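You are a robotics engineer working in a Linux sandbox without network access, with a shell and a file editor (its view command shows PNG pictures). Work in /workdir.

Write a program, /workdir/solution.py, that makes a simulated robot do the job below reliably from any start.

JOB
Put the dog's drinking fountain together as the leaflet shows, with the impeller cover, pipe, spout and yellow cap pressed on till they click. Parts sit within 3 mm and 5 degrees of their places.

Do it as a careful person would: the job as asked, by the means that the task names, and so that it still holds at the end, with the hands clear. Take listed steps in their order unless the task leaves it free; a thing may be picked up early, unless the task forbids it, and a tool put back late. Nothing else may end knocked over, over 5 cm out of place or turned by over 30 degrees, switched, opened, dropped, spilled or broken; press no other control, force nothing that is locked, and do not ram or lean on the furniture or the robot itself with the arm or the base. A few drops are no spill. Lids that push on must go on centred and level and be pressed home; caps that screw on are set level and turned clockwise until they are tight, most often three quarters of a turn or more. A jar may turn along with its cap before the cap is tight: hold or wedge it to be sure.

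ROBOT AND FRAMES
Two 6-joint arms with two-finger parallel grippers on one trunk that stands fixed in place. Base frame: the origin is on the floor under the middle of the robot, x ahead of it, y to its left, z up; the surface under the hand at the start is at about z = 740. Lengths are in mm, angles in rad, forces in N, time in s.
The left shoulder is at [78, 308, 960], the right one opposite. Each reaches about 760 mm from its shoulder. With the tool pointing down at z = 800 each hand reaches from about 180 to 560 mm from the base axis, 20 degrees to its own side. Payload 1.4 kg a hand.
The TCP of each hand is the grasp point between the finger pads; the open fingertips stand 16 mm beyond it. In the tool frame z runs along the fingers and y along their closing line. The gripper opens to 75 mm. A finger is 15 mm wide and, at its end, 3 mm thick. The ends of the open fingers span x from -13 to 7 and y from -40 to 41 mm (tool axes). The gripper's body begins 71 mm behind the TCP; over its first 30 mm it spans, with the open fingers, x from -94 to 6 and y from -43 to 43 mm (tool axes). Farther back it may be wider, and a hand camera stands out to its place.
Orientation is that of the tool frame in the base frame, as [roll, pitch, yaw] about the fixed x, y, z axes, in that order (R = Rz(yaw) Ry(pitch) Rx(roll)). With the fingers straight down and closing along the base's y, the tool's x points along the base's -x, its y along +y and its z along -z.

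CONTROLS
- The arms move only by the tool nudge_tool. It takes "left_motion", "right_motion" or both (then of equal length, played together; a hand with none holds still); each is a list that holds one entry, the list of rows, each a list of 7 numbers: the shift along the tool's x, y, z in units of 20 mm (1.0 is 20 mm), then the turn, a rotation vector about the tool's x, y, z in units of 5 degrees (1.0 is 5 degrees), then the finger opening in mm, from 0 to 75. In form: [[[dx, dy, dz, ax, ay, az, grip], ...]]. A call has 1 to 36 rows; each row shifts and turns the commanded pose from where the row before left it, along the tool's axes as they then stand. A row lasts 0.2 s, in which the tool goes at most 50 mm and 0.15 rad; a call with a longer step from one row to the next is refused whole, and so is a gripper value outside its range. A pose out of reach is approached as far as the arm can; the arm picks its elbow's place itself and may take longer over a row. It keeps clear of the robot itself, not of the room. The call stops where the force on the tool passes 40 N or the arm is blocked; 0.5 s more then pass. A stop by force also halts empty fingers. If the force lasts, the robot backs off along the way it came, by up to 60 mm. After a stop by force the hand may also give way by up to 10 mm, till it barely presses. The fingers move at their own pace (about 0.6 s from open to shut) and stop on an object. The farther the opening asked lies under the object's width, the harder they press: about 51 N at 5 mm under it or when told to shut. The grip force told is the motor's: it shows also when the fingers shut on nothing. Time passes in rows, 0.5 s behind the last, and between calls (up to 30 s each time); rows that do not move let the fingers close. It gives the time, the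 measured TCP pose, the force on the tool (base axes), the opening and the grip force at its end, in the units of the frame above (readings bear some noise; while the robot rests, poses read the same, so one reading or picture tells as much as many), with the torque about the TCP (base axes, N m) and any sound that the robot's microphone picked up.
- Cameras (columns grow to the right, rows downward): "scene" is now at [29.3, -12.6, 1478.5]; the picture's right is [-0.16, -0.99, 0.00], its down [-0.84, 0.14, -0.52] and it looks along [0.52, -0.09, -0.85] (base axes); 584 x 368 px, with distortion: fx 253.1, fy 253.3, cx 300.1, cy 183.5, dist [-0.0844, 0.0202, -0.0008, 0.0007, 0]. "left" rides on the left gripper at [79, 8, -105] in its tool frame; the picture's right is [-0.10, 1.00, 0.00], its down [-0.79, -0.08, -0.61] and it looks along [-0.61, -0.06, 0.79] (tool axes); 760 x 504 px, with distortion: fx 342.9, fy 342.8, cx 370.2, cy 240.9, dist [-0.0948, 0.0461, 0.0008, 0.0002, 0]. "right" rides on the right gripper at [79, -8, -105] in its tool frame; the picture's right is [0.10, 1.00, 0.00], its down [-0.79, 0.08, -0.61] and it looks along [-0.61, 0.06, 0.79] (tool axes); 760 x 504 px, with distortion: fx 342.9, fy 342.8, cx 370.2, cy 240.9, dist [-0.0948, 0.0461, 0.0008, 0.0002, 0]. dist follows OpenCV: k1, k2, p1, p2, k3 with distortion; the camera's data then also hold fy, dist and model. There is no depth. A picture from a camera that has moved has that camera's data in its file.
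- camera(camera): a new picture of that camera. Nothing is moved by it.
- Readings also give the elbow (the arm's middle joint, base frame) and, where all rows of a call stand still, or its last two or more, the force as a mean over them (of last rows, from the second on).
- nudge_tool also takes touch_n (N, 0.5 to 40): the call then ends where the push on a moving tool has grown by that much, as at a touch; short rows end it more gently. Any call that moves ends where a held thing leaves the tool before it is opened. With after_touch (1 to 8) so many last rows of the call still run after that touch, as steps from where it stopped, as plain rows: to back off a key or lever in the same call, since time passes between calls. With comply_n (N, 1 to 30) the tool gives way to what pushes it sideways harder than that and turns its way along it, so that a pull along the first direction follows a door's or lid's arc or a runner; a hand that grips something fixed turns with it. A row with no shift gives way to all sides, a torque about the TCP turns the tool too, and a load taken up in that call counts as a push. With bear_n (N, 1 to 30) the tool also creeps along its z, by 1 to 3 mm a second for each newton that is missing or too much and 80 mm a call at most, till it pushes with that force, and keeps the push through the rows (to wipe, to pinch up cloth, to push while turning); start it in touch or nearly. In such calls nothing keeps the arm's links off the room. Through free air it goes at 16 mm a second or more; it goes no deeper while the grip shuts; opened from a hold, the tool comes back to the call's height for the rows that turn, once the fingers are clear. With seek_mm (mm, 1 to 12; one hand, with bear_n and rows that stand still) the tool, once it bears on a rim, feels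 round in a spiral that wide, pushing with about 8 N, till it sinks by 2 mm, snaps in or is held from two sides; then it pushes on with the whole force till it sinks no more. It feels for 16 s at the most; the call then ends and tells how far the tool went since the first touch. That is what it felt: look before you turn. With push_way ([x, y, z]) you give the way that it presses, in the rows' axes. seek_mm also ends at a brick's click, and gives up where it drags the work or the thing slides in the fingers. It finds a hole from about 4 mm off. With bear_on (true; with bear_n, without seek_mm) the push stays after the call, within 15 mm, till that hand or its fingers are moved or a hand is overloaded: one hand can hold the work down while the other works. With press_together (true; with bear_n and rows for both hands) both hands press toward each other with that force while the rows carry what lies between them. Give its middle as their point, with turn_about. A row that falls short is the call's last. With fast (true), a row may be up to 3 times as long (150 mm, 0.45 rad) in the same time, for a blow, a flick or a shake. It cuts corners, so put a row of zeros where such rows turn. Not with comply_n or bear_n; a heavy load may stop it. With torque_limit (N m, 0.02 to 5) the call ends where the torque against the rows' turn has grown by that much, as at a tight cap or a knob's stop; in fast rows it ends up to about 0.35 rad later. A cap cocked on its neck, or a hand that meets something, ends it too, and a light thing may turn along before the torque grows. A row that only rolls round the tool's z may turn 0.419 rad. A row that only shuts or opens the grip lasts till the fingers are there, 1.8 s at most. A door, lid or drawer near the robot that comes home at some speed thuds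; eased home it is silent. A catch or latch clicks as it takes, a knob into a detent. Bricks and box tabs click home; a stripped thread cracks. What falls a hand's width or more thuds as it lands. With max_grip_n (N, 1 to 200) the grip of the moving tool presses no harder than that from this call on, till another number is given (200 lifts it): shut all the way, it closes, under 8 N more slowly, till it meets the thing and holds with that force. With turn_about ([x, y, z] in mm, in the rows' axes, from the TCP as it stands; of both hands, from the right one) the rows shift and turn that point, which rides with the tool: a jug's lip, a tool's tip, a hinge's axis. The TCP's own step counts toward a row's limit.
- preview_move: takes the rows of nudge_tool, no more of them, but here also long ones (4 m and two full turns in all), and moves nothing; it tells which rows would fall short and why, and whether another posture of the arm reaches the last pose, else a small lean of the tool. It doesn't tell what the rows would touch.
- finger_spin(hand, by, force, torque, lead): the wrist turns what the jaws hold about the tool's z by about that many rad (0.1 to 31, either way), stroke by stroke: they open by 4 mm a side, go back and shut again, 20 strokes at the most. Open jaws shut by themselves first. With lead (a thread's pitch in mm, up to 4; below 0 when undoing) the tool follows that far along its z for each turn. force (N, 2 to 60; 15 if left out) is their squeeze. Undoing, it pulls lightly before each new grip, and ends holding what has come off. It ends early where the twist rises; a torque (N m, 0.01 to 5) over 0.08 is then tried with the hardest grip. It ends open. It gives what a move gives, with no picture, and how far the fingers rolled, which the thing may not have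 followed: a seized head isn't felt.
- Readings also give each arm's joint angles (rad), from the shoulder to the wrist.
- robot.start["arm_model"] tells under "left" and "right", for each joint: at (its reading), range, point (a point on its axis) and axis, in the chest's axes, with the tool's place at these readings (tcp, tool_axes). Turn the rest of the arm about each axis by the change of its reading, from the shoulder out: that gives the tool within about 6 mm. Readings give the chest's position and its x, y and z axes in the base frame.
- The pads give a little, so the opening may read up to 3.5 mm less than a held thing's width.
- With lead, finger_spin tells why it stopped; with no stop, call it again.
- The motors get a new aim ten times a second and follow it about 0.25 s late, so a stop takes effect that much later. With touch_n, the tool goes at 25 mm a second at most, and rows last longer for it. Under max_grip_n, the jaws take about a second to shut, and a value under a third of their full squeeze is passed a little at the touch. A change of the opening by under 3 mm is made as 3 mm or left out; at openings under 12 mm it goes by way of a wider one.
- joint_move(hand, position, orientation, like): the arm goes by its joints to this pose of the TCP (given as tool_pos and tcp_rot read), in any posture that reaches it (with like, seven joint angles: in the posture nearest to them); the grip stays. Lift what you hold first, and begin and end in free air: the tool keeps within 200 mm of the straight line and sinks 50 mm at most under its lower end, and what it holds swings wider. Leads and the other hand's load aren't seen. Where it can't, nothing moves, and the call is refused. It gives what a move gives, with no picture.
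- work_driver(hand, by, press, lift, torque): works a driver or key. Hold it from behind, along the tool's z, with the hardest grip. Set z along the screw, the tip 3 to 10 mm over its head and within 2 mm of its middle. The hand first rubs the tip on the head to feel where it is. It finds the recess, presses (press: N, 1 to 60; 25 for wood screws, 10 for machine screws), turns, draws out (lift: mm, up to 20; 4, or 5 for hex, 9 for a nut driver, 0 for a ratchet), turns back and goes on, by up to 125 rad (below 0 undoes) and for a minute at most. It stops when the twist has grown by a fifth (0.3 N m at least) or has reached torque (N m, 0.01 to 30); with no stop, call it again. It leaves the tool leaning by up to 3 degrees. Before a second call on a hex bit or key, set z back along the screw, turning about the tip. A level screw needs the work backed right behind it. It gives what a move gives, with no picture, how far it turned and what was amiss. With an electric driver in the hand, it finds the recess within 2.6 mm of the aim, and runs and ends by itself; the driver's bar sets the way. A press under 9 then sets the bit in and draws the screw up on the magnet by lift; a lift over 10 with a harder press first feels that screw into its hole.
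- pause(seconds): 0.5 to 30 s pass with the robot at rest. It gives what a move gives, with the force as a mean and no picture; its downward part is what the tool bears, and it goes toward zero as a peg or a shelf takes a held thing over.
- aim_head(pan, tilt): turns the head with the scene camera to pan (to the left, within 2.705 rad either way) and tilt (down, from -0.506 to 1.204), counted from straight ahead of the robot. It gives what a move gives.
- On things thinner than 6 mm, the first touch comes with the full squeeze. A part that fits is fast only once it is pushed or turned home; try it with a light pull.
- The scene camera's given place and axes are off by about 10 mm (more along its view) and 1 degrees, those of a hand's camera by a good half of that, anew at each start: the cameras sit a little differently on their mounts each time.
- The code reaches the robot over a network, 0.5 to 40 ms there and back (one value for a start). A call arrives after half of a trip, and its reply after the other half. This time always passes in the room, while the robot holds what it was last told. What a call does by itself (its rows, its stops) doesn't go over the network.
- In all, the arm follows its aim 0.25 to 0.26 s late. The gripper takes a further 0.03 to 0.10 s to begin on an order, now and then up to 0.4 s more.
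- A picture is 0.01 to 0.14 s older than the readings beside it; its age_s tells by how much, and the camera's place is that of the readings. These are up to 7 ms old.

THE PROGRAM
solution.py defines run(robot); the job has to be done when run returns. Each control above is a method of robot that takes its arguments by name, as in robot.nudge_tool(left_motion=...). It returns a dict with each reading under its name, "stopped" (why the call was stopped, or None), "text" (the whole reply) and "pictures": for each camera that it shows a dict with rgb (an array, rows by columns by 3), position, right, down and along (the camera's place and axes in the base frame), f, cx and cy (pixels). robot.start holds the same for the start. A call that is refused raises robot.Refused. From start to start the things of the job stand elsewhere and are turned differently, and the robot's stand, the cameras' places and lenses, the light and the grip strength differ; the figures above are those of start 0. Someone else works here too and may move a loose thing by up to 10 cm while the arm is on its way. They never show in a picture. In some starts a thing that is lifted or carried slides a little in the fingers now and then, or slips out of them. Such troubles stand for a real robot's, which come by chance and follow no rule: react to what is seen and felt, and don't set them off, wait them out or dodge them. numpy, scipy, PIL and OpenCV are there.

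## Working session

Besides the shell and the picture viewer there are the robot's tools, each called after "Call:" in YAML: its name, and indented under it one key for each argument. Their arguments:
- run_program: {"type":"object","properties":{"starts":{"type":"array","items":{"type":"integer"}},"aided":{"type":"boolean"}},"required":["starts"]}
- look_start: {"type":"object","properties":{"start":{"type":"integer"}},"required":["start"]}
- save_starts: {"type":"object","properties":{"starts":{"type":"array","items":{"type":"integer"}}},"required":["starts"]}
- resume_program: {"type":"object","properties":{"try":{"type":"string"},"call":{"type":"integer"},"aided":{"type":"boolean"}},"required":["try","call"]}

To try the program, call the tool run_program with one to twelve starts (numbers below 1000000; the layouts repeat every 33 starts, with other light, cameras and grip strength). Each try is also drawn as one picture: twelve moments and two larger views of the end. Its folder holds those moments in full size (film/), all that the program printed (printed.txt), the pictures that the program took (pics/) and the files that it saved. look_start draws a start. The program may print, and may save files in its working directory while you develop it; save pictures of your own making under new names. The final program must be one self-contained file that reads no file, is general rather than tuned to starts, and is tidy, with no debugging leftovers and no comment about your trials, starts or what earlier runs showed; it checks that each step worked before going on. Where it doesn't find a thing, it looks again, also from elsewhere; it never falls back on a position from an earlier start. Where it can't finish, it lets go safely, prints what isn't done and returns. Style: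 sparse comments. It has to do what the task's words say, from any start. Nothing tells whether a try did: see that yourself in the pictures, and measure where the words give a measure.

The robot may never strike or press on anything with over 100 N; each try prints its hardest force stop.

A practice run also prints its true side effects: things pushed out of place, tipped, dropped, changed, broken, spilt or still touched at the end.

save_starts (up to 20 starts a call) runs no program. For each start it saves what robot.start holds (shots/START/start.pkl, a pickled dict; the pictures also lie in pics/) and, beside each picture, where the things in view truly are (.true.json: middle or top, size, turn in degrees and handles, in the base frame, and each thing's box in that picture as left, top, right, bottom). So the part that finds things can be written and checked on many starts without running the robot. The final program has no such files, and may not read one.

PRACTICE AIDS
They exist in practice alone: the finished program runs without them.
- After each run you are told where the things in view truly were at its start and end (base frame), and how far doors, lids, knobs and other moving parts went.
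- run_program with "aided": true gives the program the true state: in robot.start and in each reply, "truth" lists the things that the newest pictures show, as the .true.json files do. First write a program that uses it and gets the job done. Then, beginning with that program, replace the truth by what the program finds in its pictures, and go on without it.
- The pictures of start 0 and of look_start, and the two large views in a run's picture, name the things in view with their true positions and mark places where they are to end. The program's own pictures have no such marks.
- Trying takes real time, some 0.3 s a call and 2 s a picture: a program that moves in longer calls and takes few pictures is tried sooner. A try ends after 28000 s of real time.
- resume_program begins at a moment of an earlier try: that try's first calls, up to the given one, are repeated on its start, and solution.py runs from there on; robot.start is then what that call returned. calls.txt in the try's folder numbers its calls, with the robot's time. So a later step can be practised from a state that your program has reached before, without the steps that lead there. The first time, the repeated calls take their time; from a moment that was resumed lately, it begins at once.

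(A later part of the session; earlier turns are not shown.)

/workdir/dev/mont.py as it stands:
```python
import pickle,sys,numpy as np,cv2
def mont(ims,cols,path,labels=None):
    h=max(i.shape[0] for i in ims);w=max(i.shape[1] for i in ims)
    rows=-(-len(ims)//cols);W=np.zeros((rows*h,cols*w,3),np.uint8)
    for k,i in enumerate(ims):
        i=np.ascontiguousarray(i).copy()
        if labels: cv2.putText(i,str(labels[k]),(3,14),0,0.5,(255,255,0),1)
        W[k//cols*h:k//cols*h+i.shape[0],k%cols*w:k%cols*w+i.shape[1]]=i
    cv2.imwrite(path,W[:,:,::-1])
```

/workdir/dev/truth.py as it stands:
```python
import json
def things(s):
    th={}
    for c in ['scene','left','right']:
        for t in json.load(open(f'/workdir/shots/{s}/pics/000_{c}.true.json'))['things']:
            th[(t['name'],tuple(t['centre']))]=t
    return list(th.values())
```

```bash
cd /workdir; cat src/b_shapes.py | sed -n 150,276p; cat dev/z_debug.py; cat dev/t61.py; cat dev/seg.sh
```

```text
        F = self.shape.features(app(np.linalg.inv(self.A), eye), step)
        return np.c_[app(self.A, F[:, :3]), F[:, 3:6] @ self.A[:3, :3].T, F[:, 6]]


class Board:
    """A drying board."""
    name, half, height, radius, reach = 'board', np.array([125., 135.]), 9., 184., 184.
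    middle, likely = UP * height / 2, .3

    def features(self, eye, step):
        grid = range(-105, 106, 35)
        rows = [[x, y, self.height, 1, 0, 0, CHANNEL['wood']] for x in grid for y in grid]
        for out, along in ((0, 1), (1, 0)):
            for side in (1, -1):
                for at in np.arange(18 - self.half[along], self.half[along] - 18, 2 * step):
                    row = np.array([0, 0, self.height * (side * eye[out] < self.half[out] + 10), 0, 0, 0, -1.])
                    row[[out, along, 3 + along]] = side * self.half[out], at, 1
                    rows.append(row)
        return np.array(rows)

    def distance(self, X):
        d = abs(X - self.middle) - [*self.half, self.height / 2]
        return norm(np.maximum(d, 0)) + np.minimum(d.max(1), 0)


class Leaflet:
    """The sheet that leans back behind the parts: its outline, its dark band and its round picture."""
    rise, across = np.array([np.sin(.45), 0, np.cos(.45)]), np.array([0., 1., 0.])
    middle = 146 * rise

    def features(self, eye, step):
        rows = [(u, v, 1, 0, -1) for v in (3, 294) for u in range(-200, 201, 12)]
        rows += [(u, v, 0, 1, -1) for u in (-210, 210) for v in range(8, 290, 10)]
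        rows += [(u, v, 1, 0, -1) for v in (183, 246) for u in range(-195, 115, 16)]
        for a in np.arange(0, 6.2, .3):
            for r, channel in ((35, -1), (22, CHANNEL['grey'])):
                rows.append((r * np.cos(a) - 120, r * np.sin(a) + 46, -np.sin(a), np.cos(a), channel))
        rows, plane = np.array(rows), np.array([self.across, self.rise])
        return np.c_[rows[:, :2] @ plane, rows[:, 2:4] @ plane, rows[:, 4]]

    def distance(self, X):
        return np.max([X @ np.cross(self.rise, self.across), abs(X[:, 1]) - 210, X[:, 2] - 265], 0)


BOARD, LEAFLET = Board(), Leaflet()
SEAT_OFFSET = 52.
SEAT = [(21.5, 3.8, PLAIN), (24.4, 3.8, ROUND), (24.4, 9.6, SHARP), (22.7, 9.6, ROUND), (21.5, 7.8, SHARP)]
BASIN = Shape('basin', [Lathe([
    (0, 0, PLAIN), (86, 0, PLAIN), (87.6, 3, ROUND), (90.1, 6, ROUND, 'sky'), (94, 30, ROUND), (95.8, 79, ROUND),
    (95.8, 90, ROUND), (94.5, 92, SHARP), (91.4, 92, SHARP), (89.9, 66, SHARP), (82.9, 66, SHARP), (80, 12, PLAIN),
    (76, 8, PLAIN), (25.5, 8, ROUND), (25.5, 17, SHARP), (23.5, 17, ROUND), (21.7, 14.8, SHARP), (21.7, 8, PLAIN),
    (0, 8, PLAIN)])])
MOTOR = Shape('motor', [Lathe([
    (0, 0, PLAIN, 'black'), (19.8, 0, ROUND), (20.5, .5, SHARP), (20.5, 23.7, SHARP), (12.5, 23.7, ROUND),
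    (12.5, 26, ROUND), (11.5, 28, SHARP), (8.9, 28, SHARP), (7.9, 26.5, PLAIN), (7.9, 10, PLAIN), (0, 10, PLAIN)])],
    (20.8, 12, 23), .36)
IMPELLER = Shape('impeller', [Lathe([
    (0, 0, PLAIN, 'black'), (6.5, 0, ROUND), (7.2, .6, SHARP), (7.2, 18.1, ROUND, 'white'), (11.1, 18.1, SHARP),
    (11.1, 20, ROUND), (8, 20, PLAIN), (8, 28, PLAIN), (0, 29, PLAIN)])], (11, 16, 28), .4, lying=78 * DEG)
COVER = Shape('impeller cover', [Lathe([
    (13, 0, SHARP, 'grey'), (16.2, 0, ROUND), (16.9, .5, SHARP), (16.9, 17.4, ROUND), (15.6, 19, SHARP),
    (5.3, 19, SHARP), (5.3, 29.8, ROUND), (4.4, 31, ROUND, None), (3.2, 31, SHARP), (3.2, 17, PLAIN),
    (13, 17, PLAIN)])], (16.9, 5, 17), .4)
RING = Shape('foam ring', [Lathe([
    (17.7, 1, SHARP, 'blue'), (19, 0, PLAIN), (27.1, 0, ROUND), (27.9, .9, SHARP), (27.9, 22.9, SHARP),
    (27, 24, ROUND), (17.7, 24, SHARP, None)])], (27.9, 6, 23), .52, soft=True)
PIPE = Shape('pipe', [Lathe([
    (6, 0, SHARP, 'white'), (8.2, 0, ROUND), (8.8, .3, SHARP), (8.8, 75, ROUND), (7.6, 77, ROUND, None),
    (6.3, 77, SHARP)])], (8.8, 40, 70))
PLATE = Shape('filter plate', [Lathe([
    (9.6, 2.3, SHARP, 'white'), (12, 0, PLAIN), (88, 0, PLAIN), (89, 3.2, ROUND), (89, 3.8, SHARP), (15, 3.8, SHARP),
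    (15, 22.8, ROUND), (14, 24, SHARP, None), (9.6, 24, SHARP)]), Lathe(SEAT, SEAT_OFFSET), Lathe(SEAT, -SEAT_OFFSET)],
    (15, 9, 23))
FILTER = Shape('carbon filter', [Lathe([
    (0, 0, PLAIN, 'green'), (20, 0, ROUND), (20.9, 1, SHARP), (20.9, 16.7, SHARP), (19.5, 18, ROUND),
    (17.4, 18, SHARP, 'black'), (0, 18, PLAIN)])], (20.9, 7.5, 17), .45)
DISH = Shape('dish', [Lathe([
    (9.8, 6.9, SHARP, 'steel'), (12, 0, PLAIN), (90, 0, PLAIN), (97.1, 5.9, ROUND), (97.1, 11.9, SHARP),
    (93, 11.9, PLAIN), (90, 8.2, PLAIN), (17.9, 8.2, SHARP), (17.9, 24.6, SHARP), (17.1, 26, ROUND, None),
    (9.8, 26, SHARP)])], (17.9, 11.5, 25), .38)
SPOUT = Shape('spout', [Lathe([
    (0, 0, PLAIN, 'teal'), (24.6, 0, ROUND), (25.8, .7, SHARP), (25.8, 10.3, ROUND), (23.7, 14.8, ROUND),
    (21.8, 16, ROUND), (14.6, 19.5, ROUND), (4.8, 19.9, SHARP), (4.8, 26.5, ROUND), (3.9, 28, ROUND, None),
    (2.9, 28, SHARP), (2.9, 19, PLAIN), (0, 19, PLAIN)])], (25.8, 2.5, 11), .48)
CAP = Shape('yellow cap', [Lathe([
    (0, 10, PLAIN), (5, 10, PLAIN), (5, 0, SHARP, 'yellow'), (9.9, 0, ROUND), (10.9, .7, SHARP), (10.9, 11.8, ROUND),
    (9, 16, SHARP), (0, 16, PLAIN)])], (10.9, 3, 13))
DECKS = {PLATE: 69.8, DISH: 94.2}

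TIP = 16.5
FINGER = [(TIP, -6, 2.5), (0, -23, 5.2), (-13, -38, 7.6), (-37, -62, 17.5), (-50, -88, 23), (-68, -88, 28)]
HAND = [(-94, 8, 46, -65, -101), (-80, -8, 36, -101, -240), (8, 66, 15, -100, -128), (64, 95, 22, -89, -122)]


def hand_blocks(width):
    """The fingers, body, wrist and camera as convex blocks of eight corners, in the tool frame."""
    blocks = [[(x, side * (width / 2 + y), z) for z, far, thick in pair for x in (7, far) for y in (0, thick)]
              for side in (1, -1) for pair in zip(FINGER, FINGER[1:])]
    blocks += [[(x, y, z) for z in (z0, z1) for x in (x0, x1) for y in (-half, half)] for x0, x1, half, z0, z1 in HAND]
    return np.array(blocks, float).reshape(-1, 2, 2, 2, 3)


@lru_cache(None)
def hand_points(width):
    points = []
    for block in hand_blocks(width):
        f = [np.linspace(0, 1, int(norm(np.diff(block, axis=i)).max() / 13) + 2) for i in range(3)]
        grid = np.einsum('ai,bj,ck,ijkx->abcx', *(np.c_[1 - t, t] for t in f), block)
        grid[1:-1, 1:-1, 1:-1] = np.nan
        points.append(grid[~np.isnan(grid[..., 0])])
    return np.vstack(points)


class Fingers:
    """The edges of the open fingers, by which a hand's camera is placed on its mount."""
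    LINES = [[(7, 2.3, 14), (7, 5.2, 0), (7, 7.6, -13), (7, 12.6, -24.6), (7, 18.6, -40), (7, 23.8, -52)],
             [(-2, 0, 14.6), (-15.5, .1, 2.2), (-25.3, .65, -8.6), (-35.1, 1.3, -19), (-45, 1.9, -30)],
             [(7, .3, TIP), (7, 1.8, TIP)]]
    middle, reach = np.zeros(3), 60.

    def __init__(self, width):
        lines = [np.add(line, [0, width / 2, 0]) * [1, side, 1] for line in self.LINES for side in (1, -1)]
        self.rows = np.array([[*(a + f * (b - a)), *unit(b - a), -1] for line in lines for a, b in zip(line, line[1:])
                              for f in np.linspace(.1, .9, 5)])

    def features(self, eye, step):
        return self.rows


# ================================================================ DEV ONLY
import pickle as _pk, time as _tm, traceback as _tb, sys as _sys, os as _os
cv2.setNumThreads(1)
np.set_printoptions(suppress=True, precision=1, linewidth=220)
_LOG = []; _OUT = [None]; _JOB = [None]
_N = {'fountain basin': BASIN, 'pump motor': MOTOR, 'pump impeller': IMPELLER, 'impeller cover': COVER, 'foam ring': RING, 'riser pipe': PIPE, 'filter plate': PLATE, 'carbon filter': FILTER, 'drinking dish': DISH, 'dome spout': SPOUT, 'spout cap': CAP}
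def _say(*a):
    print(*a, file=_OUT[0], flush=True)
class _Rec:
    def __init__(s, robot):
        s.robot = robot; s.start = robot.start; s.Refused = robot.Refused; s.n = 0; s.truth = None
        _LOG.append(('start', {}, s.strip(robot.start)))
    def strip(s, r):
        r = dict(r); r['pictures'] = {k: {a: b for a, b in v.items() if a != 'rgb'} for k, v in (r.get('pictures') or {}).items()}; return r
    def __getattr__(s, name):
        def f(**kw):
            s.n += 1
            try: r = getattr(s.robot, name)(**kw)
            except s.Refused as e: _say('  REFUSED', e); raise
            j = _JOB[0]; e = s.strip(r)
            if j: e['_aim'] = {h: a.aim.copy() for h, a in j.arms.items()}; e['_sag'] = {h: a.sag.copy() for h, a in j.arms.items()}
            _LOG.append((name, kw, e)); s.truth = r.get('truth')
            odd = {k: v for k, v in r.items() if k in ('stopped', 'heard') and v or 'out of reach' in k}
            if odd: _say('  #%d' % s.n, odd)
            return r
        return f
def _wrap(cls, name, after=None, before=None):
    f = getattr(cls, name)
    def g(self, *a, **k):
        if before: before(self, *a)
        r = f(self, *a, **k)
        if after: after(self, r, *a)
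        return r
    setattr(cls, name, g)
def _now(): return '#%d t%.0f' % (_JOB[0].link.robot.n, _JOB[0].link.reading['time_s'])
def _true(body):
    th = _JOB[0].link.robot.truth
    th = th.get('things', []) if isinstance(th, dict) else th or []
    c = [t for t in th if _N.get(t['name']) is body.shape]
    return min(c, key=lambda t: norm(body.centre - t['centre'])) if c else None
def _desc(b):
    if b.local is None: return b.shape.name + ' none'
    t = _true(b)
    return '%s %s t%.1f s%.2f%s' % (b.shape.name.split()[-1], b.centre, tilt(b.T) / DEG, b.seen, ' MISS%d' % b.missed if b.missed else '') + (' true%s t%d' % (t['centre'] - b.centre, t['tilt']) if t else '')
_CUR = [None]; _ABS = []; _FIT = {}
_Z = {MOTOR: 22, IMPELLER: 32.5, COVER: 48, RING: 44, PIPE: 90, PLATE: 78, FILTER: 79, DISH: 99, SPOUT: 130, CAP: 144}
def _trueoff(p):
    a, b = _true(p), _true(_JOB[0].scene.basin)
    return a and b and 'r%.0f z%.0f t%d' % (abs(norm(np.subtract(a['centre'], b['centre'])[:2]) - 52 * (p.shape is FILTER)), a['centre'][2] - 740 - _Z[p.shape], a['tilt'])
_wrap(Body, 'absorb', lambda s, r, fit, *a: _FIT.__setitem__(s, '%.0f/%.0f' % (100 * fit.support, 100 * fit.colour)))
_wrap(Body, 'absorb', lambda s, r, fit, *a: _ABS.append('%s%.0f%s' % (s.shape.name.split()[-1][:3], 100 * fit.score, '!%d' % r if r > 16 else '')))
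def _looked(s, v):
    _LOG[-1][2]['_state'] = dict(hand=s.hand, cam=v.T, tool=s.tool.T, width=v.width, white=s.scene.white[s.hand], bodies=[(b.shape.name, b.T, b.size, 'held' if b is s.load else 'seated' if b.parent else 'loose', b.missed) for b in s.scene.bodies()])
    p = _CUR[0]; o = _desc(p) if p is not None else ''
    if p is not None and p.local is not None and p.parent is not None and norm(p.centre[:2] - s.scene.basin.T[:2, 3]) < 70:
        h = s.planner.host(p); o += ' seat%s' % between(s.planner.seat(p), p.T)[:3]
        a, b = _true(p), _true(h)
        if a and b: o += ' relerr%s' % (np.array(a['centre']) - b['centre'] - p.centre + h.centre)
    _say('  look', _now(), 'w%.1f' % s.arm.width, o, '|', ' '.join(_ABS), *['-' + b.shape.name.split()[-1][:3] for b in s.scene.bodies() if b.missed]); _ABS.clear()
_wrap(Hands, 'look', _looked, lambda s: _ABS.clear())
_wrap(Job, 'assemble', None, lambda s, p: (_CUR.__setitem__(0, p), _say('==', p.shape.name, _now())))
_wrap(Hands, 'survey', lambda s, r: _say('survey', _now(), 'cpu %.0f' % _tm.process_time(), '; '.join(_desc(b) for b in [s.scene.basin] + s.scene.parts), [t.x[:6] / DEG for t in s.scene.tools.values()]))
_wrap(Planner, 'plan', lambda s, m, p: _say(' plan', m.hand, 'cost %.1f' % m.cost, m.hand and 'lean %.0f' % np.degrees(np.arccos(-m.grasp[2, 2])), 'seat' if m.spot is None else m.spot[:3, 3]))
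_wrap(Scene, 'find', lambda s, r, p, *a: _CUR[0] is not None and _say(' find', _desc(p)))
_wrap(Scene, 'recapture', lambda s, r, p, *a: _say(' recapture', _desc(p)))
_wrap(Scene, 'settle', lambda s, r, p, *a: _say(' settle', _desc(p)))
def _state(s):
    T = s.tool.truly(s.arm.q); p = s.load
    return '%s F%s' % (_now(), s.arm.read('ft_force')) + (' w%.1f off%s tilt%.1f' % (s.arm.width, between(s.planner.seat(p), T @ p.local)[:3], tilt(T @ p.local) / DEG) if p is not None and norm(p.centre[:2] - s.scene.basin.T[:2, 3]) < 70 else '')
_wrap(Hands, 'slide', lambda s, r, T, step=0, free=True: free or _say('  slid', _state(s), 'miss', between(T, s.tool.T)[:3]))
_wrap(Arm, 'push', lambda s, r, q, f: _say('  push', f, _state(_JOB[0])))
_wrap(Arm, 'relax', lambda s, r: _say('  relax', _state(_JOB[0])))
_wrap(Trouble, '__init__', lambda s, r, *a: _say(' TROUBLE', *a, _JOB[0] and _now()))
_wrap(Arm, 'learn_stops', lambda s, r, q, m: abs(m).max() > .045 and _say(' STOPS', _now(), 100 * m, 100 * s.chain.limits[3]))
_wrap(Hands, 'tour', None, lambda s: _say(' tour', _now()))
_wrap(Job, 'tamp', None, lambda s, p: _say(' TAMP', _now()))
_wrap(Job, 'park', None, lambda s, *a: _say(' park', _now(), *[x[:3, 3] for x in a if x is not None]))
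_wrap(Job, 'take', lambda s, r, p: _say(' took', _now(), 'w%.1f' % s.arm.width))
_wrap(Job, 'release', None, lambda s, p: _say(' release', _now()))
_wrap(Body, 'tie', None, lambda p, *a: _say(' OK', _now(), _desc(p), between(_JOB[0].planner.seat(p), p.T)[:3], _FIT.get(p), 'TRUE', _trueoff(p)))
_wrap(Scene, 'follow_basin', lambda s, r, v: _say(' BASIN', _desc(s.basin)))
_init = Job.__init__
def _init2(s, robot): _init(s, robot); _JOB[0] = s
Job.__init__ = _init2
_run = run
def run(robot):
    _OUT[0] = open(_os.environ.get('DEVLOG', 'log.txt'), 'w')
    try: _run(_Rec(robot))
    except Exception as e:
        _say(_tb.format_exc()); print('ERR', repr(e)[:100], _CUR[0] and _CUR[0].shape.name)
    finally:
        if 'DEVLOG' not in _os.environ: _pk.dump(_LOG, open('calls.pkl', 'wb'))
        _say('end cpu %.0f' % _tm.process_time(), _JOB[0] and _now())
import glob,re,sys,numpy as np
np.set_printoptions(suppress=True,precision=1,linewidth=200)
def vec(k,l):
    m=re.search(k+r'\[(.*?)\]',l);return np.array(m.group(1).split(),float) if m else None
for part in sys.argv[1].split(','):
  R=[];print('==',part)
  for d in sorted(sum((glob.glob(f'/workdir/runs/{p}*') for p in sys.argv[2:]),[])):
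    on=False;looks=[];rows=[];first=True
    for l in open(d+'/log.txt'):
        if l.startswith('=='):on=part in l
        if not on:continue
        w=l.split()
        if w[0]=='look':looks.append(l)
        if w[0]=='slid' and 'off[' in l and looks and 'relerr' in looks[-1]:
            h=vec('seat',looks[-1])[2];rel=np.mean([vec('relerr',x) for x in looks[-3:] if 'relerr' in x],0);tot=vec('seat',looks[-1])+vec('relerr',looks[-1])
            miss=vec('miss ',l);seen=' '.join(x.split('|')[1] for x in looks[-6:]).count('bas')
            if first:R.append([*rel[:2],*tot[:2],seen]);first=False
            if miss[2]>7.5:print(d[-12:],w[1],'h%.0f'%h,'rel',rel[:2],'true off',tot[:2],'miss',miss,'basin seen',seen)
  R=np.array(R);print(len(R),'rel mean',R[:,:2].mean(0),'sd',R[:,:2].std(0),'|rel| pct',np.percentile(np.hypot(*R[:,:2].T),[50,75,90,97]),'|true off|',np.percentile(np.hypot(*R[:,2:4].T),[50,75,90,97]),'basin seen',np.bincount(R[:,4].astype(int)))
  for k in (0,1):
    m=(R[:,4]>0)==k;print(k,m.sum(),np.sqrt((R[m,:2]**2).sum(1).mean()))
#!/bin/bash
# seg.sh run from# to# [width]
grep -v '^  File\|^    ' /workdir/runs/$1/log.txt | sed 's/  */ /g;s/\[ /[/g;s/ \]/]/g' | awk -v a=$2 -v b=$3 '{if(match($0,/#[0-9]+/)){n=substr($0,RSTART+1,RLENGTH-1)+0}} n>=a&&n<=b' | sed 's/ | .*//' | cut -c1-${4:-170}
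```

```bash
cd /workdir; ls runs | tail -20; ls runs/025_start205; grep -n -i "plate" runs/025_start205/log.txt | cut -c1-220 | sed -n 1,60p
```

```text
024_start182
024_start184
024_start187
024_start188
024_start190
024_start193
024_start195
024_start197
025_start198
025_start199
025_start200
025_start201
025_start202
025_start203
025_start204
025_start205
025_start207
025_start209
025_start210
025_start211
calls.pkl
calls.txt
film
film.png
log.txt
pics
printed.txt
solution.py
2:survey #21 t21 cpu 38 basin [440.1 -67.6 786. ] t0.1 s0.64 true[-0.1  2.6 -0. ] t0; motor [320.7 141.5 762.5] t0.7 s0.58 true[-1.7  0.5  0.5] t0; impeller [354.2  89.4 763.5] t0.2 s0.76 true[-1.2  0.6 -0.5] t0; cover [
138:== filter plate #189 t214
140:  look #191 t217 w41.6 plate [505.7 253.9 760.8] t0.3 s0.78 true[-3.7  1.1  0.2] t0 | pla78
141: settle plate [505.7 253.9 760.8] t0.3 s0.78 true[-3.7  1.1  0.2] t0
143:  look #193 t220 w41.6 plate [505.5 254.  760.7] t0.3 s0.78 true[-3.5  1.   0.3] t0 | pla78
144:  look #195 t221 w41.6 plate [505.5 254.  760.7] t0.3 s0.76 true[-3.5  1.   0.3] t0 | pla76
145:  look #197 t222 w41.6 plate [505.5 253.9 760.7] t0.3 s0.75 true[-3.5  1.1  0.3] t0 | pla75
147:  look #201 t225 w29.2 plate [500.3 253.8 780.1] t1.4 s0.75 true[-3.3  1.2 -0.1] t1 | pla75
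148:  look #203 t228 w29.2 plate [433.8  41.8 908.1] t1.2 s0.76 true[-1.8  2.2 -1.1] t1 | boa81 pla76 dis72 cap73
149:  look #205 t229 w29.2 plate [439.9 -68.7 908.6] t0.5 s0.76 true[-0.9  2.7 -2.6] t1 seat[ 0.2  0.  90.6] relerr[-1.3 -0.9 -2.6] | boa85 pla76 dis68 cap77
150:  look #207 t230 w29.2 plate [438.5 -66.1 889.8] t0.9 s0.76 true[-1.5  1.1 -3.8] t0 seat[-1.3  2.7 71.9] relerr[-1.9 -2.5 -3.9] | boa85!18 pla76 dis74!21 cap76
151:  look #209 t231 w29.2 plate [439.4 -69.8 887.8] t0.3 s0.77 true[-0.4  2.8 -2.8] t1 seat[-0.3 -1.1 69.8] relerr[-0.7 -0.9 -2.8] | boa86 pla77 dis71 cap78
152:  look #211 t232 w29.2 plate [439.  -68.7 882.4] t0.2 s0.77 true[-1.   0.7 -2.4] t0 seat[-0.7 -0.1 64.4] relerr[-1.4 -3.  -2.4] | boa82 pla77 dis72 cap77
154:  look #213 t234 w29.2 plate [441.2 -70.5 879.6] t1.2 s0.77 true[-1.2  1.5 -1.6] t1 seat[ 1.6 -2.1 61.7] relerr[-1.5 -2.1 -1.7] | boa90 pla77 dis74 cap78
155:  look #215 t235 w29.2 plate [439.  -67.7 894.3] t0.1 s0.76 true[-1.   1.7 -3.3] t0 seat[-0.7  1.  76.3] relerr[-1.4 -2.  -3.3] | boa86 pla76 dis68 cap73
156:  look #217 t236 w29.2 plate [440.9 -70.4 889.3] t0.4 s0.77 true[-0.9  2.4 -2.3] t1 seat[ 1.3 -1.8 71.3] relerr[-1.3 -1.3 -2.3] | boa86 pla77 dis69 cap75
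157:  look #219 t237 w29.2 plate [441.1 -70.4 889.3] t0.7 s0.76 true[-1.1  2.4 -2.3] t1 seat[ 1.5 -1.9 71.4] relerr[-1.5 -1.3 -2.4] | boa87 pla76 dis69 cap77
158:  look #221 t238 w29.2 plate [443.1 -74.9 888.7] t1.7 s0.76 true[-1.1  0.9 -1.7] t2 seat[ 3.6 -6.6 70.7] relerr[-1.5 -2.7 -1.7] | boa89 pla76 dis66 cap78
159:  look #223 t238 w29.2 plate [440.5 -70.7 888.4] t1.1 s0.76 true[-1.5  0.7 -2.4] t1 seat[ 0.9 -2.2 70.4] relerr[-1.9 -3.  -2.4] | boa88 pla76 dis70 cap76
161:  look #225 t240 w29.2 plate [436.9 -67.8 865.3] t0.8 s0.77 true[ 0.1  1.8 -2.3] t1 seat[-3.   0.7 47.4] relerr[-0.2 -1.8 -2.4] | boa87 pla77 dis73 cap75
165:  look #229 t245 w29.2 plate [450.  -85.8 855.2] t6.3 s0.35 true[ 1.   2.8 -2.2] t7 seat[  9.3 -16.3  37.3] relerr[ 0.6 -0.8 -2.2] | boa81 pla35!37 dis73 cap74
166:  look #231 t247 w29.2 plate [433.4 -60.6 876.3] t3.8 s0.43 true[-0.4  1.6 -3.3] t4 seat[-6.9  8.6 58.3] relerr[-0.7 -2.  -3.3] | boa84 pla43 dis75 cap76
167:  look #233 t248 w29.2 plate [435.6 -63.5 876.5] t2.3 s0.45 true[-0.6  1.5 -3.5] t2 seat[-4.5  5.4 58.6] relerr[-1.  -2.1 -3.6] | boa81 pla45 dis70
168:  look #235 t249 w29.2 plate [437.9 -65.7 877.5] t1.0 s0.44 true[-0.9  1.7 -3.5] t1 seat[-2.   3.1 59.5] relerr[-1.2 -1.9 -3.5] | boa81 pla44 dis68
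169:  look #237 t250 w29.2 plate [437.9 -66.8 881.4] t0.5 s0.61 true[-0.9  0.8 -3.4] t0 seat[-1.9  1.9 63.4] relerr[-1.2 -2.8 -3.4] | boa86 pla61 dis66 cap75
170:  look #239 t251 w29.2 plate [439.4 -67.7 881.6] t0.2 s0.62 true[-1.4  0.7 -2.6] t0 seat[-0.3  0.9 63.6] relerr[-1.8 -2.9 -2.6] | boa86 pla62 dis62
172:  look #241 t252 w29.2 plate [439.6 -68.4 868.7] t0.3 s0.63 true[-0.6  0.4 -2.7] t0 seat[-0.1  0.2 50.7] relerr[-0.9 -3.2 -2.7] | boa88 pla63 dis69 cap79
176:  look #245 t258 w29.2 plate [447.4 -81.9 845.4] t5.0 s0.65 true[ 0.6  1.9 -3.4] t5 seat[  8.2 -14.1  27.5] relerr[ 0.3 -1.8 -3.5] | pla65 dis59 -pip
177:  look #247 t259 w29.2 plate [437.3 -67.3 894.6] t0.3 s0.67 true[-1.3  1.3 -3.6] t0 seat[-2.5  1.4 76.7] relerr[-1.6 -2.4 -3.7] | boa91 pla67 cap76 -pip
178:  look #249 t260 w29.2 plate [439.7 -69.3 889.8] t0.5 s0.67 true[-0.7  1.3 -2.8] t0 seat[ 0.  -0.8 71.8] relerr[-1.1 -2.3 -2.8] | boa86 pla67 cap76 -pip
179:  look #251 t261 w29.2 plate [441.4 -70.7 887.5] t0.7 s0.66 true[-1.4  1.7 -2.5] t1 seat[ 1.8 -2.2 69.5] relerr[-1.8 -1.9 -2.5] | boa82 pla66 dis71 cap75 -pip
180:  look #253 t262 w29.2 plate [444.3 -70.6 887.2] t1.4 s0.67 true[-0.3  2.6 -2.2] t2 seat[ 4.8 -2.2 69.2] relerr[-0.7 -1.  -2.2] | boa83 pla67 dis67 cap77 -pip
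181:  look #255 t263 w29.2 plate [442.9 -70.3 887. ] t1.0 s0.67 true[-0.9  2.3 -2. ] t1 seat[ 3.4 -1.8 69. ] relerr[-1.2 -1.3 -2. ] | boa84 pla67 dis75 cap77 -pip
183:  look #257 t265 w29.2 plate [450.9 -75.2 884.9] t3.5 s0.66 true[ 1.1  4.2 -0.9] t3 seat[11.8 -7.  66.9] relerr[ 0.7  0.6 -0.9] | boa81 pla66 -pip
184:  look #259 t266 w29.2 plate [439.4 -65.8 889.6] t1.0 s0.69 true[-1.4  2.8 -1.6] t1 seat[-0.4  3.  71.7] relerr[-1.8 -0.8 -1.7] | boa85 pla69 dis63 cap77 -pip
185:  look #261 t267 w29.2 plate [438.1 -71.1 888.7] t0.5 s0.67 true[-0.1  3.1 -3.7] t1 seat[-1.7 -2.5 70.7] relerr[-0.4 -0.6 -3.7] | boa86 pla67 cap76 -pip
186:  look #263 t268 w29.2 plate [437.9 -68.8 882. ] t0.5 s0.67 true[-0.9  2.8 -2. ] t1 seat[-1.9 -0.3 64. ] relerr[-1.2 -0.8 -2. ] | boa83!20 pla67 dis75 cap74 -pip
187:  look #265 t269 w29.2 plate [439.4 -69.  883.6] t0.3 s0.66 true[-0.4  3.  -2.6] t0 seat[-0.4 -0.4 65.6] relerr[-0.8 -0.6 -2.6] | boa83 pla66 dis64 cap74 -pip
189:  look #267 t271 w29.2 plate [438.6 -67.4 866.4] t0.5 s0.67 true[-0.6  2.4 -2.4] t0 seat[-1.2  1.3 48.4] relerr[-1.  -1.2 -2.4] | boa87 pla67 dis69 cap75 -pip
193:  look #271 t276 w29.2 plate [440.9 -70.  830.2] t7.8 s0.65 true[ 0.1  3.  -0.2] t8 seat[ 0.1 -0.4 12.3] relerr[-0.3 -0.5 -0.2] | bas57 boa86 pla65!23 dis58 cap71 -pip
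195:  look #274 t278 w38.0 plate [441.6 -68.9 829.2] t7.1 s0.68 true[ 0.4  2.9 -1.2] t7 seat[ 0.3 -0.4 11.3] relerr[ 0.1 -0.5 -1.2] | bas57 boa87 pla68!19 dis72 cap75 -pip
197:  look #278 t288 w37.2 plate [442.3 -69.5 828.8] t7.2 s0.73 true[-0.3  3.5 -0.8] t7 seat[ 0.6 -0.8 10.9] relerr[-0.2 -0.  -0.8] | bas69 boa56 pla73 fil45 spo79 -pip
198:  look #280 t289 w37.2 plate [442.  -67.8 828.9] t7.2 s0.72 true[ 0.   1.8 -0.9] t7 seat[ 0.6 -0.8 11. ] relerr[-0.1 -0.  -0.9] | bas70!16 boa49 pla72 fil52 spo79 -pip
199:  look #282 t290 w37.2 plate [442.1 -67.7 829. ] t7.3 s0.73 true[-0.1  1.7 -1. ] t7 seat[ 0.6 -0.8 11.1] relerr[-0.2 -0.  -1. ] | bas72 boa49 pla73 fil62 spo83 -pip
204:  look #288 t296 w37.2 plate [441.7 -68.2 828.9] t7.0 s0.75 true[-0.7  2.2 -0.9] t7 seat[ 0.2 -0.9 11. ] relerr[-0.7  0.  -0.9] | bas70 boa47 pla75 fil48 spo80 -pip
206:  look #290 t298 w42.0 plate [441.7 -67.9 828.9] t7.0 s0.77 true[-0.7  1.9 -0.9] t7 | bas69 boa69 pla77 spo71 -pip
207: settle plate [441.7 -67.9 828.9] t7.0 s0.77 true[-0.7  1.9 -0.9] t7
209:  look #292 t299 w42.0 plate [441.6 -68.2 828. ] t6.9 s0.78 true[-0.6  2.2 -0. ] t7 | bas72 boa65 pla78 spo74 -pip
210:  look #294 t301 w42.0 plate [441.6 -68.5 827.7] t6.8 s0.75 true[-0.6  2.5  0.3] t7 | bas73 boa66 pla75 spo76 -pip
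212:  look #297 t304 w29.2 plate [441.2 -68.5 843.4] t6.8 s0.76 true[-0.2  2.5 -0.4] t7 seat[-0.1 -0.6 25.5] relerr[-0.4 -0.3 -0.4] | bas57 boa59 pla76 spo72 -pip
213:  look #299 t306 w29.2 plate [ 436.2 -176.9  919.9] t0.5 s0.73 true[-0.2  2.9 -0.9] t0 | bas58 boa48 pla73 fil48 dis67 -pip
214:  look #301 t308 w29.2 plate [443.9 -69.1 908. ] t0.6 s0.72 true[-0.9  3.1 -0. ] t0 seat[ 4.  -1.2 90. ] relerr[-1.   0.3  0. ] | boa53 pla72 fil47 fil62 spo69 -pip
215:  look #303 t309 w29.2 plate [441.5 -68.8 895.3] t0.2 s0.71 true[-0.5  2.8 -0.3] t0 seat[ 1.5 -1.  77.3] relerr[-0.6 -0.  -0.3] | boa52 pla71 fil49 fil57 spo71 -pip
216:  look #305 t310 w29.2 plate [438.4 -67.8 885.4] t0.6 s0.72 true[-0.4  2.8 -0.4] t1 seat[-1.6 -0.  67.4] relerr[-0.5 -0.1 -0.4] | boa53 pla72 fil48 fil59 spo72 -pip
217:  look #307 t311 w29.2 plate [440.5 -67.5 884.1] t0.1 s0.72 true[-1.5  3.5  0.9] t0 seat[ 0.5  0.3 66.1] relerr[-1.6  0.7  0.9] | boa50 pla72 fil46 fil61 spo72 -pip
219:  look #309 t312 w29.2 plate [440.  -68.2 868.6] t0.1 s0.73 true[-1.   4.2  0.4] t0 seat[ 0.  -0.4 50.6] relerr[-1.1  1.4  0.4] | boa53 pla73 fil45 spo72 -pip
223:  look #313 t317 w29.2 plate [440.3 -69.  828.8] t7.1 s0.77 true[-1.3  4.   0.2] t7 seat[-1.5 -0.5 10.8] relerr[-0.9 -0.2  0.2] | bas71 boa49 pla77!18 fil45 -pip
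225:  look #316 t319 w38.0 plate [440.2 -69.1 827.8] t6.9 s0.77 true[-0.2  3.1  0.2] t7 seat[-1.5  0.   9.9] relerr[-0.  -0.8  0.2] | bas67 boa51 pla77 fil45 spo71 -pip
227:  look #319 t322 w38.0 plate [440.5 -69.4 827.7] t7.0 s0.77 true[-0.5  3.4  0.3] t7 seat[-1.4 -0.1  9.8] relerr[-0.2 -0.6  0.2] | bas68 boa58 pla77 fil50 spo76 -pip
228:  look #321 t323 w38.0 plate [440.7 -69.5 827.7] t7.0 s0.76 true[-0.7  3.5  0.3] t7 seat[-1.3 -0.2  9.8] relerr[-0.2 -0.6  0.3] | bas68 boa56 pla76 fil69 spo76 -pip
```

```bash
cd /workdir; cat dev/t60.py; ls runs/025_start205/pics | sed -n 95,125p; bash dev/seg.sh 025_start205 200 247 200
```

```text
from lib import *
d=sys.argv[1];L=calls(d);ims=[];lab=[]
for n in map(int,sys.argv[2].split(',')):
    while '_state' not in L[n][2]:n+=1
    v,bs,front=looked(L,n)
    os_=[Outline(v,b.shape,b.A,[x for x in bs if x is not b and x.shape is not BOARD],front if b.how=='held' else None) for b in bs if sys.argv[3] in b.shape.name]
    ims.append(draw(v,os_,.7));lab.append(str(n))
mont(ims,2,'../out/a.png',lab)
136_right.json
136_right.png
140_right.json
140_right.png
143_right.json
143_right.png
145_right.json
145_right.png
147_right.json
147_right.png
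154_right.json
154_right.png
156_right.json
156_right.png
159_right.json
159_right.png
161_right.json
161_right.png
163_right.json
163_right.png
167_right.json
167_right.png
170_right.json
170_right.png
172_right.json
172_right.png
174_right.json
174_right.png
176_right.json
176_right.png
183_right.json
 look #201 t225 w29.2 plate [500.3 253.8 780.1] t1.4 s0.75 true[-3.3 1.2 -0.1] t1
 look #203 t228 w29.2 plate [433.8 41.8 908.1] t1.2 s0.76 true[-1.8 2.2 -1.1] t1
 look #205 t229 w29.2 plate [439.9 -68.7 908.6] t0.5 s0.76 true[-0.9 2.7 -2.6] t1 seat[0.2 0. 90.6] relerr[-1.3 -0.9 -2.6]
 look #207 t230 w29.2 plate [438.5 -66.1 889.8] t0.9 s0.76 true[-1.5 1.1 -3.8] t0 seat[-1.3 2.7 71.9] relerr[-1.9 -2.5 -3.9]
 look #209 t231 w29.2 plate [439.4 -69.8 887.8] t0.3 s0.77 true[-0.4 2.8 -2.8] t1 seat[-0.3 -1.1 69.8] relerr[-0.7 -0.9 -2.8]
 look #211 t232 w29.2 plate [439. -68.7 882.4] t0.2 s0.77 true[-1. 0.7 -2.4] t0 seat[-0.7 -0.1 64.4] relerr[-1.4 -3. -2.4]
 slid #212 t234 F[1.2 -1.8 5.7] w29.2 off[1.8 -2.3 61.8] tilt1.2 miss [1.5 -1.8 11.7]
 look #213 t234 w29.2 plate [441.2 -70.5 879.6] t1.2 s0.77 true[-1.2 1.5 -1.6] t1 seat[1.6 -2.1 61.7] relerr[-1.5 -2.1 -1.7]
 look #215 t235 w29.2 plate [439. -67.7 894.3] t0.1 s0.76 true[-1. 1.7 -3.3] t0 seat[-0.7 1. 76.3] relerr[-1.4 -2. -3.3]
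 look #217 t236 w29.2 plate [440.9 -70.4 889.3] t0.4 s0.77 true[-0.9 2.4 -2.3] t1 seat[1.3 -1.8 71.3] relerr[-1.3 -1.3 -2.3]
 look #219 t237 w29.2 plate [441.1 -70.4 889.3] t0.7 s0.76 true[-1.1 2.4 -2.3] t1 seat[1.5 -1.9 71.4] relerr[-1.5 -1.3 -2.4]
 look #221 t238 w29.2 plate [443.1 -74.9 888.7] t1.7 s0.76 true[-1.1 0.9 -1.7] t2 seat[3.6 -6.6 70.7] relerr[-1.5 -2.7 -1.7]
 look #223 t238 w29.2 plate [440.5 -70.7 888.4] t1.1 s0.76 true[-1.5 0.7 -2.4] t1 seat[0.9 -2.2 70.4] relerr[-1.9 -3. -2.4]
 slid #224 t240 F[-1.4 0.8 -0.3] w29.2 off[-2.6 0.6 46.8] tilt0.4 miss [-2.4 0.8 -3.2]
 look #225 t240 w29.2 plate [436.9 -67.8 865.3] t0.8 s0.77 true[0.1 1.8 -2.3] t1 seat[-3. 0.7 47.4] relerr[-0.2 -1.8 -2.4]
 slid #226 t243 F[0.4 -0.7 10.3] w29.2 off[11. -20.3 37.5] tilt6.1 miss [9.6 -18. 38.3]
 push [-0. -0. -7.] #227 t244 F[-5.5 5. 13.9] w29.2 off[10.5 -19. 32.4] tilt5.7
 relax #228 t245 F[-2.1 3.1 2.2] w29.2 off[11.2 -20.2 37.3] tilt6.2
 look #229 t245 w29.2 plate [450. -85.8 855.2] t6.3 s0.35 true[1. 2.8 -2.2] t7 seat[9.3 -16.3 37.3] relerr[0.6 -0.8 -2.2]
 look #231 t247 w29.2 plate [433.4 -60.6 876.3] t3.8 s0.43 true[-0.4 1.6 -3.3] t4 seat[-6.9 8.6 58.3] relerr[-0.7 -2. -3.3]
 look #233 t248 w29.2 plate [435.6 -63.5 876.5] t2.3 s0.45 true[-0.6 1.5 -3.5] t2 seat[-4.5 5.4 58.6] relerr[-1. -2.1 -3.6]
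 look #235 t249 w29.2 plate [437.9 -65.7 877.5] t1.0 s0.44 true[-0.9 1.7 -3.5] t1 seat[-2. 3.1 59.5] relerr[-1.2 -1.9 -3.5]
 look #237 t250 w29.2 plate [437.9 -66.8 881.4] t0.5 s0.61 true[-0.9 0.8 -3.4] t0 seat[-1.9 1.9 63.4] relerr[-1.2 -2.8 -3.4]
 look #239 t251 w29.2 plate [439.4 -67.7 881.6] t0.2 s0.62 true[-1.4 0.7 -2.6] t0 seat[-0.3 0.9 63.6] relerr[-1.8 -2.9 -2.6]
 slid #240 t252 F[-1.9 0.3 -0.6] w29.2 off[-0.4 0.2 50.6] tilt0.3 miss [-0.4 0.3 0.6]
 look #241 t252 w29.2 plate [439.6 -68.4 868.7] t0.3 s0.63 true[-0.6 0.4 -2.7] t0 seat[-0.1 0.2 50.7] relerr[-0.9 -3.2 -2.7]
 slid #242 t255 F[-2.4 0.5 6.6] w29.2 off[8.3 -11.9 24.9] tilt4.1 miss [7.4 -10.5 25.9]
 push [-0. -0. -7.] #243 t256 F[-3.4 2. 10.2] w29.2 off[6.7 -12.4 23.4] tilt3.9
 relax #244 t258 F[-2.6 4.1 -1.7] w29.2 off[7.9 -14. 27.3] tilt4.4
 look #245 t258 w29.2 plate [447.4 -81.9 845.4] t5.0 s0.65 true[0.6 1.9 -3.4] t5 seat[8.2 -14.1 27.5] relerr[0.3 -1.8 -3.5]
 look #247 t259 w29.2 plate [437.3 -67.3 894.6] t0.3 s0.67 true[-1.3 1.3 -3.6] t0 seat[-2.5 1.4 76.7] relerr[-1.6 -2.4 -3.7]
```

```bash
cd /workdir/dev; OMP_NUM_THREADS=1 python3 t60.py 025_start205 203,205,211,225,229,245 asin 2>&1 | tail -3 || true; ls -la ../out/a.png
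```

```text
    L=pickle.load(open(d+'/calls.pkl','rb'));fs=sorted((f for f in glob.glob(d+'/pics/*.png') if '/000_' not in f),key=lambda f:int(os.path.basename(f).split('_')[0]));k=0
                  ~~~~^^^^^^^^^^^^^^^^^^^^^
FileNotFoundError: [Errno 2] No such file or directory: 'runs/025_start205/calls.pkl'
-rw-r--r-- 1 agent agent 1147896 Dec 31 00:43 ../out/a.png
```

View /workdir/out/a.png

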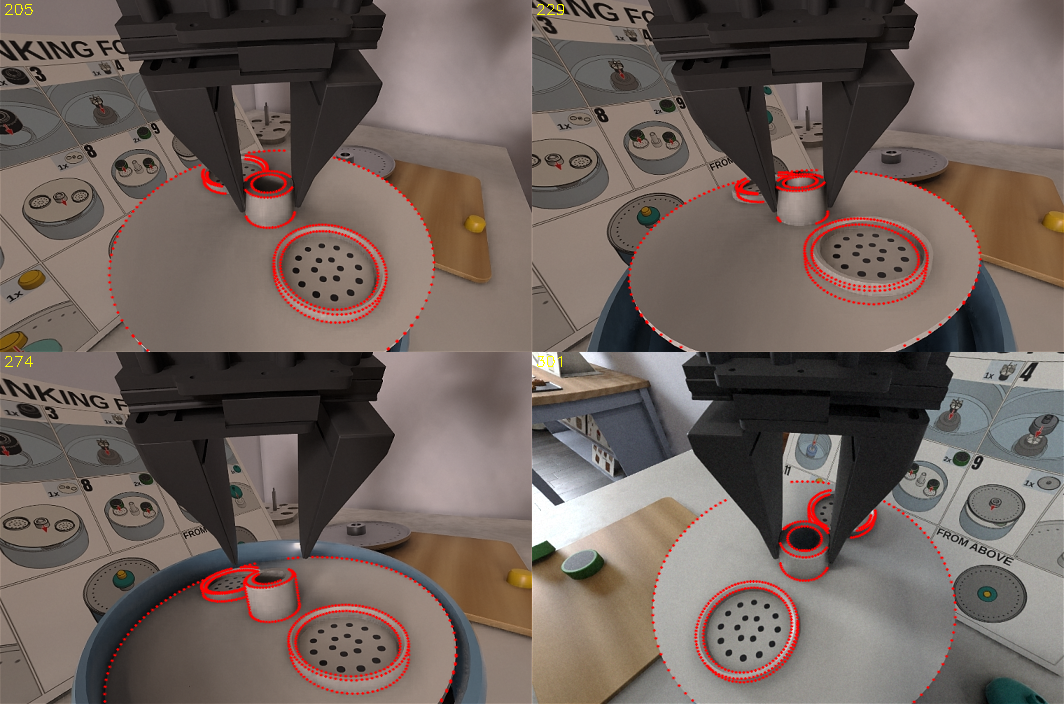

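```bash
cd /workdir; OMP_NUM_THREADS=1 python3 dev/t60.py 025_start205 203,205,211,225,229,245 asin 2>&1 | tail -3; sed -n 1,60p dev/lib.py | cut -c1-220; ls -la out/a.png
```

```text
import sys,pickle,json,glob,time,os
sys.path.insert(0,'/workdir/dev')
import numpy as np,cv2
np.set_printoptions(suppress=True,precision=2,linewidth=200)
for f in sorted(glob.glob('/workdir/src/[a-z]_*.py')): exec(compile(open(f).read(),f,'exec'))
from mont import mont
from truth import things
NAMES={'fountain basin':BASIN,'pump motor':MOTOR,'pump impeller':IMPELLER,'impeller cover':COVER,'foam ring':RING,'riser pipe':PIPE,'filter plate':PLATE,'carbon filter':FILTER,'drinking dish':DISH,'dome spout':SPOUT,'spo
def tool(r,h): return frame(Rotation.from_euler('xyz',r[h+'_tcp_rot']).as_matrix(),r[h+'_tool_pos'])
def loadpic(path):
    j=json.load(open(path+'.json'));j['rgb']=cv2.imread(path+'.png')[:,:,::-1].copy();return j
class B0:
    def __init__(s,shape,T,tilt=0):s.shape=shape;s.T=T;s.tilt=tilt
def truebodies(s):
    return [B0(NAMES[t['name']],frame(rod([0,0,t['yaw']*DEG]),np.array(t['centre'])-NAMES[t['name']].middle),t['tilt']) for t in things(s%33) if t['name'] in NAMES]
def draw(v,items,f=1,box=None,mask=False):
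    im=v.rgb.copy()
    if mask: im[v.open==0]=im[v.open==0]//2+np.array([60,0,60],np.uint8)
    x0,y0,x1,y1=box or(0,0,im.shape[1],im.shape[0])
    M=np.array([[f,0,(0.5-x0)*f-0.5],[0,f,(0.5-y0)*f-0.5]])
    im=cv2.warpAffine(im,M,(int((x1-x0)*f),int((y1-y0)*f)),flags=cv2.INTER_CUBIC)
    for o in items:
        for p,e in zip(o.u@M[:,:2].T+M[:,2],o.edge):
            if e:cv2.circle(im,(int(p[0]*16),int(p[1]*16)),12,(255,0,0),-1,cv2.LINE_AA,4)
    return np.ascontiguousarray(im[::-1,::-1])
def calib(pic,T,w):
    v=View(pic);M0=inv(T)@v.T;v.T=M0;L=lever(-M0[:3,3]);f=Fit(v,Fingers(w),np.eye(4),L@np.diag([5.]*3+[.01]*3)**2@L.T);return M0,inv(f.T)@M0
def surveyset(d):
    """list of (hand, picture, tool pose, width, mount) from a run's pics folder"""
    out=[];s=int(d.split('start')[-1]);st=pickle.load(open(f'/workdir/shots/{s%33}/start.pkl','rb'));M={}
    for h in HANDS:
        M0=inv(tool(st,h))@View(st['pictures'][h]).T;p=loadpic(f'{d}/pics/000_{h}');T=View(p).T@inv(M0);M[h]=M0,calib(p,T,75)[1]
    for f in sorted(glob.glob(d+'/pics/*.png')):
        h=f[:-4].split('_')[-1]
        if h in HANDS:
            p=loadpic(f[:-4]);out.append((h,p,frame(Rotation.from_matrix(np.c_[p['right'],p['down'],p['along']]).as_matrix(),p['position'])@inv(M[h][0]),75 if '/000_' in f else 0,M[h][1]))
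    return s,st,out
class FakeArm:
    def __init__(s,st,h,T):s.chain=Chain(st,h);s.pose=T;s.q=s.chain.ik(T)[0];s.width=75.
def scene_of(d):
    s,st,out=surveyset(d);arms={h:FakeArm(st,h,[o for o in out if o[0]==h][0][2]) for h in HANDS}
    sc=Scene(arms,{h:[o for o in out if o[0]==h][0][1] for h in HANDS})
    return s,sc,[Shot(h,p,arms[h].chain.ik(T)[0],w) for h,p,T,w,M in out]
def calls(d):
    """calls.pkl with a 'file' for each camera call"""
    d=d if d.startswith('/') or d.startswith('runs') else 'runs/'+d
    L=pickle.load(open(d+'/calls.pkl','rb'));fs=sorted((f for f in glob.glob(d+'/pics/*.png') if '/000_' not in f),key=lambda f:int(os.path.basename(f).split('_')[0]));k=0
    for h,p in L[0][2]['pictures'].items():p['file']=f'{d}/pics/000_{h}.png'
    for name,kw,r in L[1:]:
        if name=='camera':
            r['pictures'][kw['camera']]['file']=fs[k];k+=1
    return L
def rgb_of(L,n):
    return cv2.imread(list(L[n][2]['pictures'].values())[0]['file'])[:,:,::-1].copy()
SH={s.name:s for s in list(NAMES.values())+[BOARD]}
def looked(L,n):
    """view, bodies and in_front at a logged look"""
    r=L[n][2];st=r['_state'];p=dict(r['pictures'][st['hand']],rgb=rgb_of(L,n));v=View(p,st['white']);v.T=st['cam'];v.cover(app(st['tool'],hand_blocks(st['width'])[:-2]),3)
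    bs=[]
    for name,T,size,how,missed in st['bodies']:
-rw-r--r-- 1 agent agent 1147896 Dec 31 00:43 out/a.png
```

```bash
cd /workdir; sed -i "s#'../out/a.png'#'/workdir/out/a.png'#" dev/t60.py; OMP_NUM_THREADS=1 python3 dev/t60.py 025_start205 203,205,211,225,229,245 asin 2>&1 | tail -3; ls -la out/a.png; ls /out 2>/dev/null; cat dev/mont.py
```

```text
-rw-r--r-- 1 agent agent 1540119 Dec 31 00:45 out/a.png
import pickle,sys,numpy as np,cv2
def mont(ims,cols,path,labels=None):
    h=max(i.shape[0] for i in ims);w=max(i.shape[1] for i in ims)
    rows=-(-len(ims)//cols);W=np.zeros((rows*h,cols*w,3),np.uint8)
    for k,i in enumerate(ims):
        i=np.ascontiguousarray(i).copy()
        if labels: cv2.putText(i,str(labels[k]),(3,14),0,0.5,(255,255,0),1)
        W[k//cols*h:k//cols*h+i.shape[0],k%cols*w:k%cols*w+i.shape[1]]=i
    cv2.imwrite(path,W[:,:,::-1])
```

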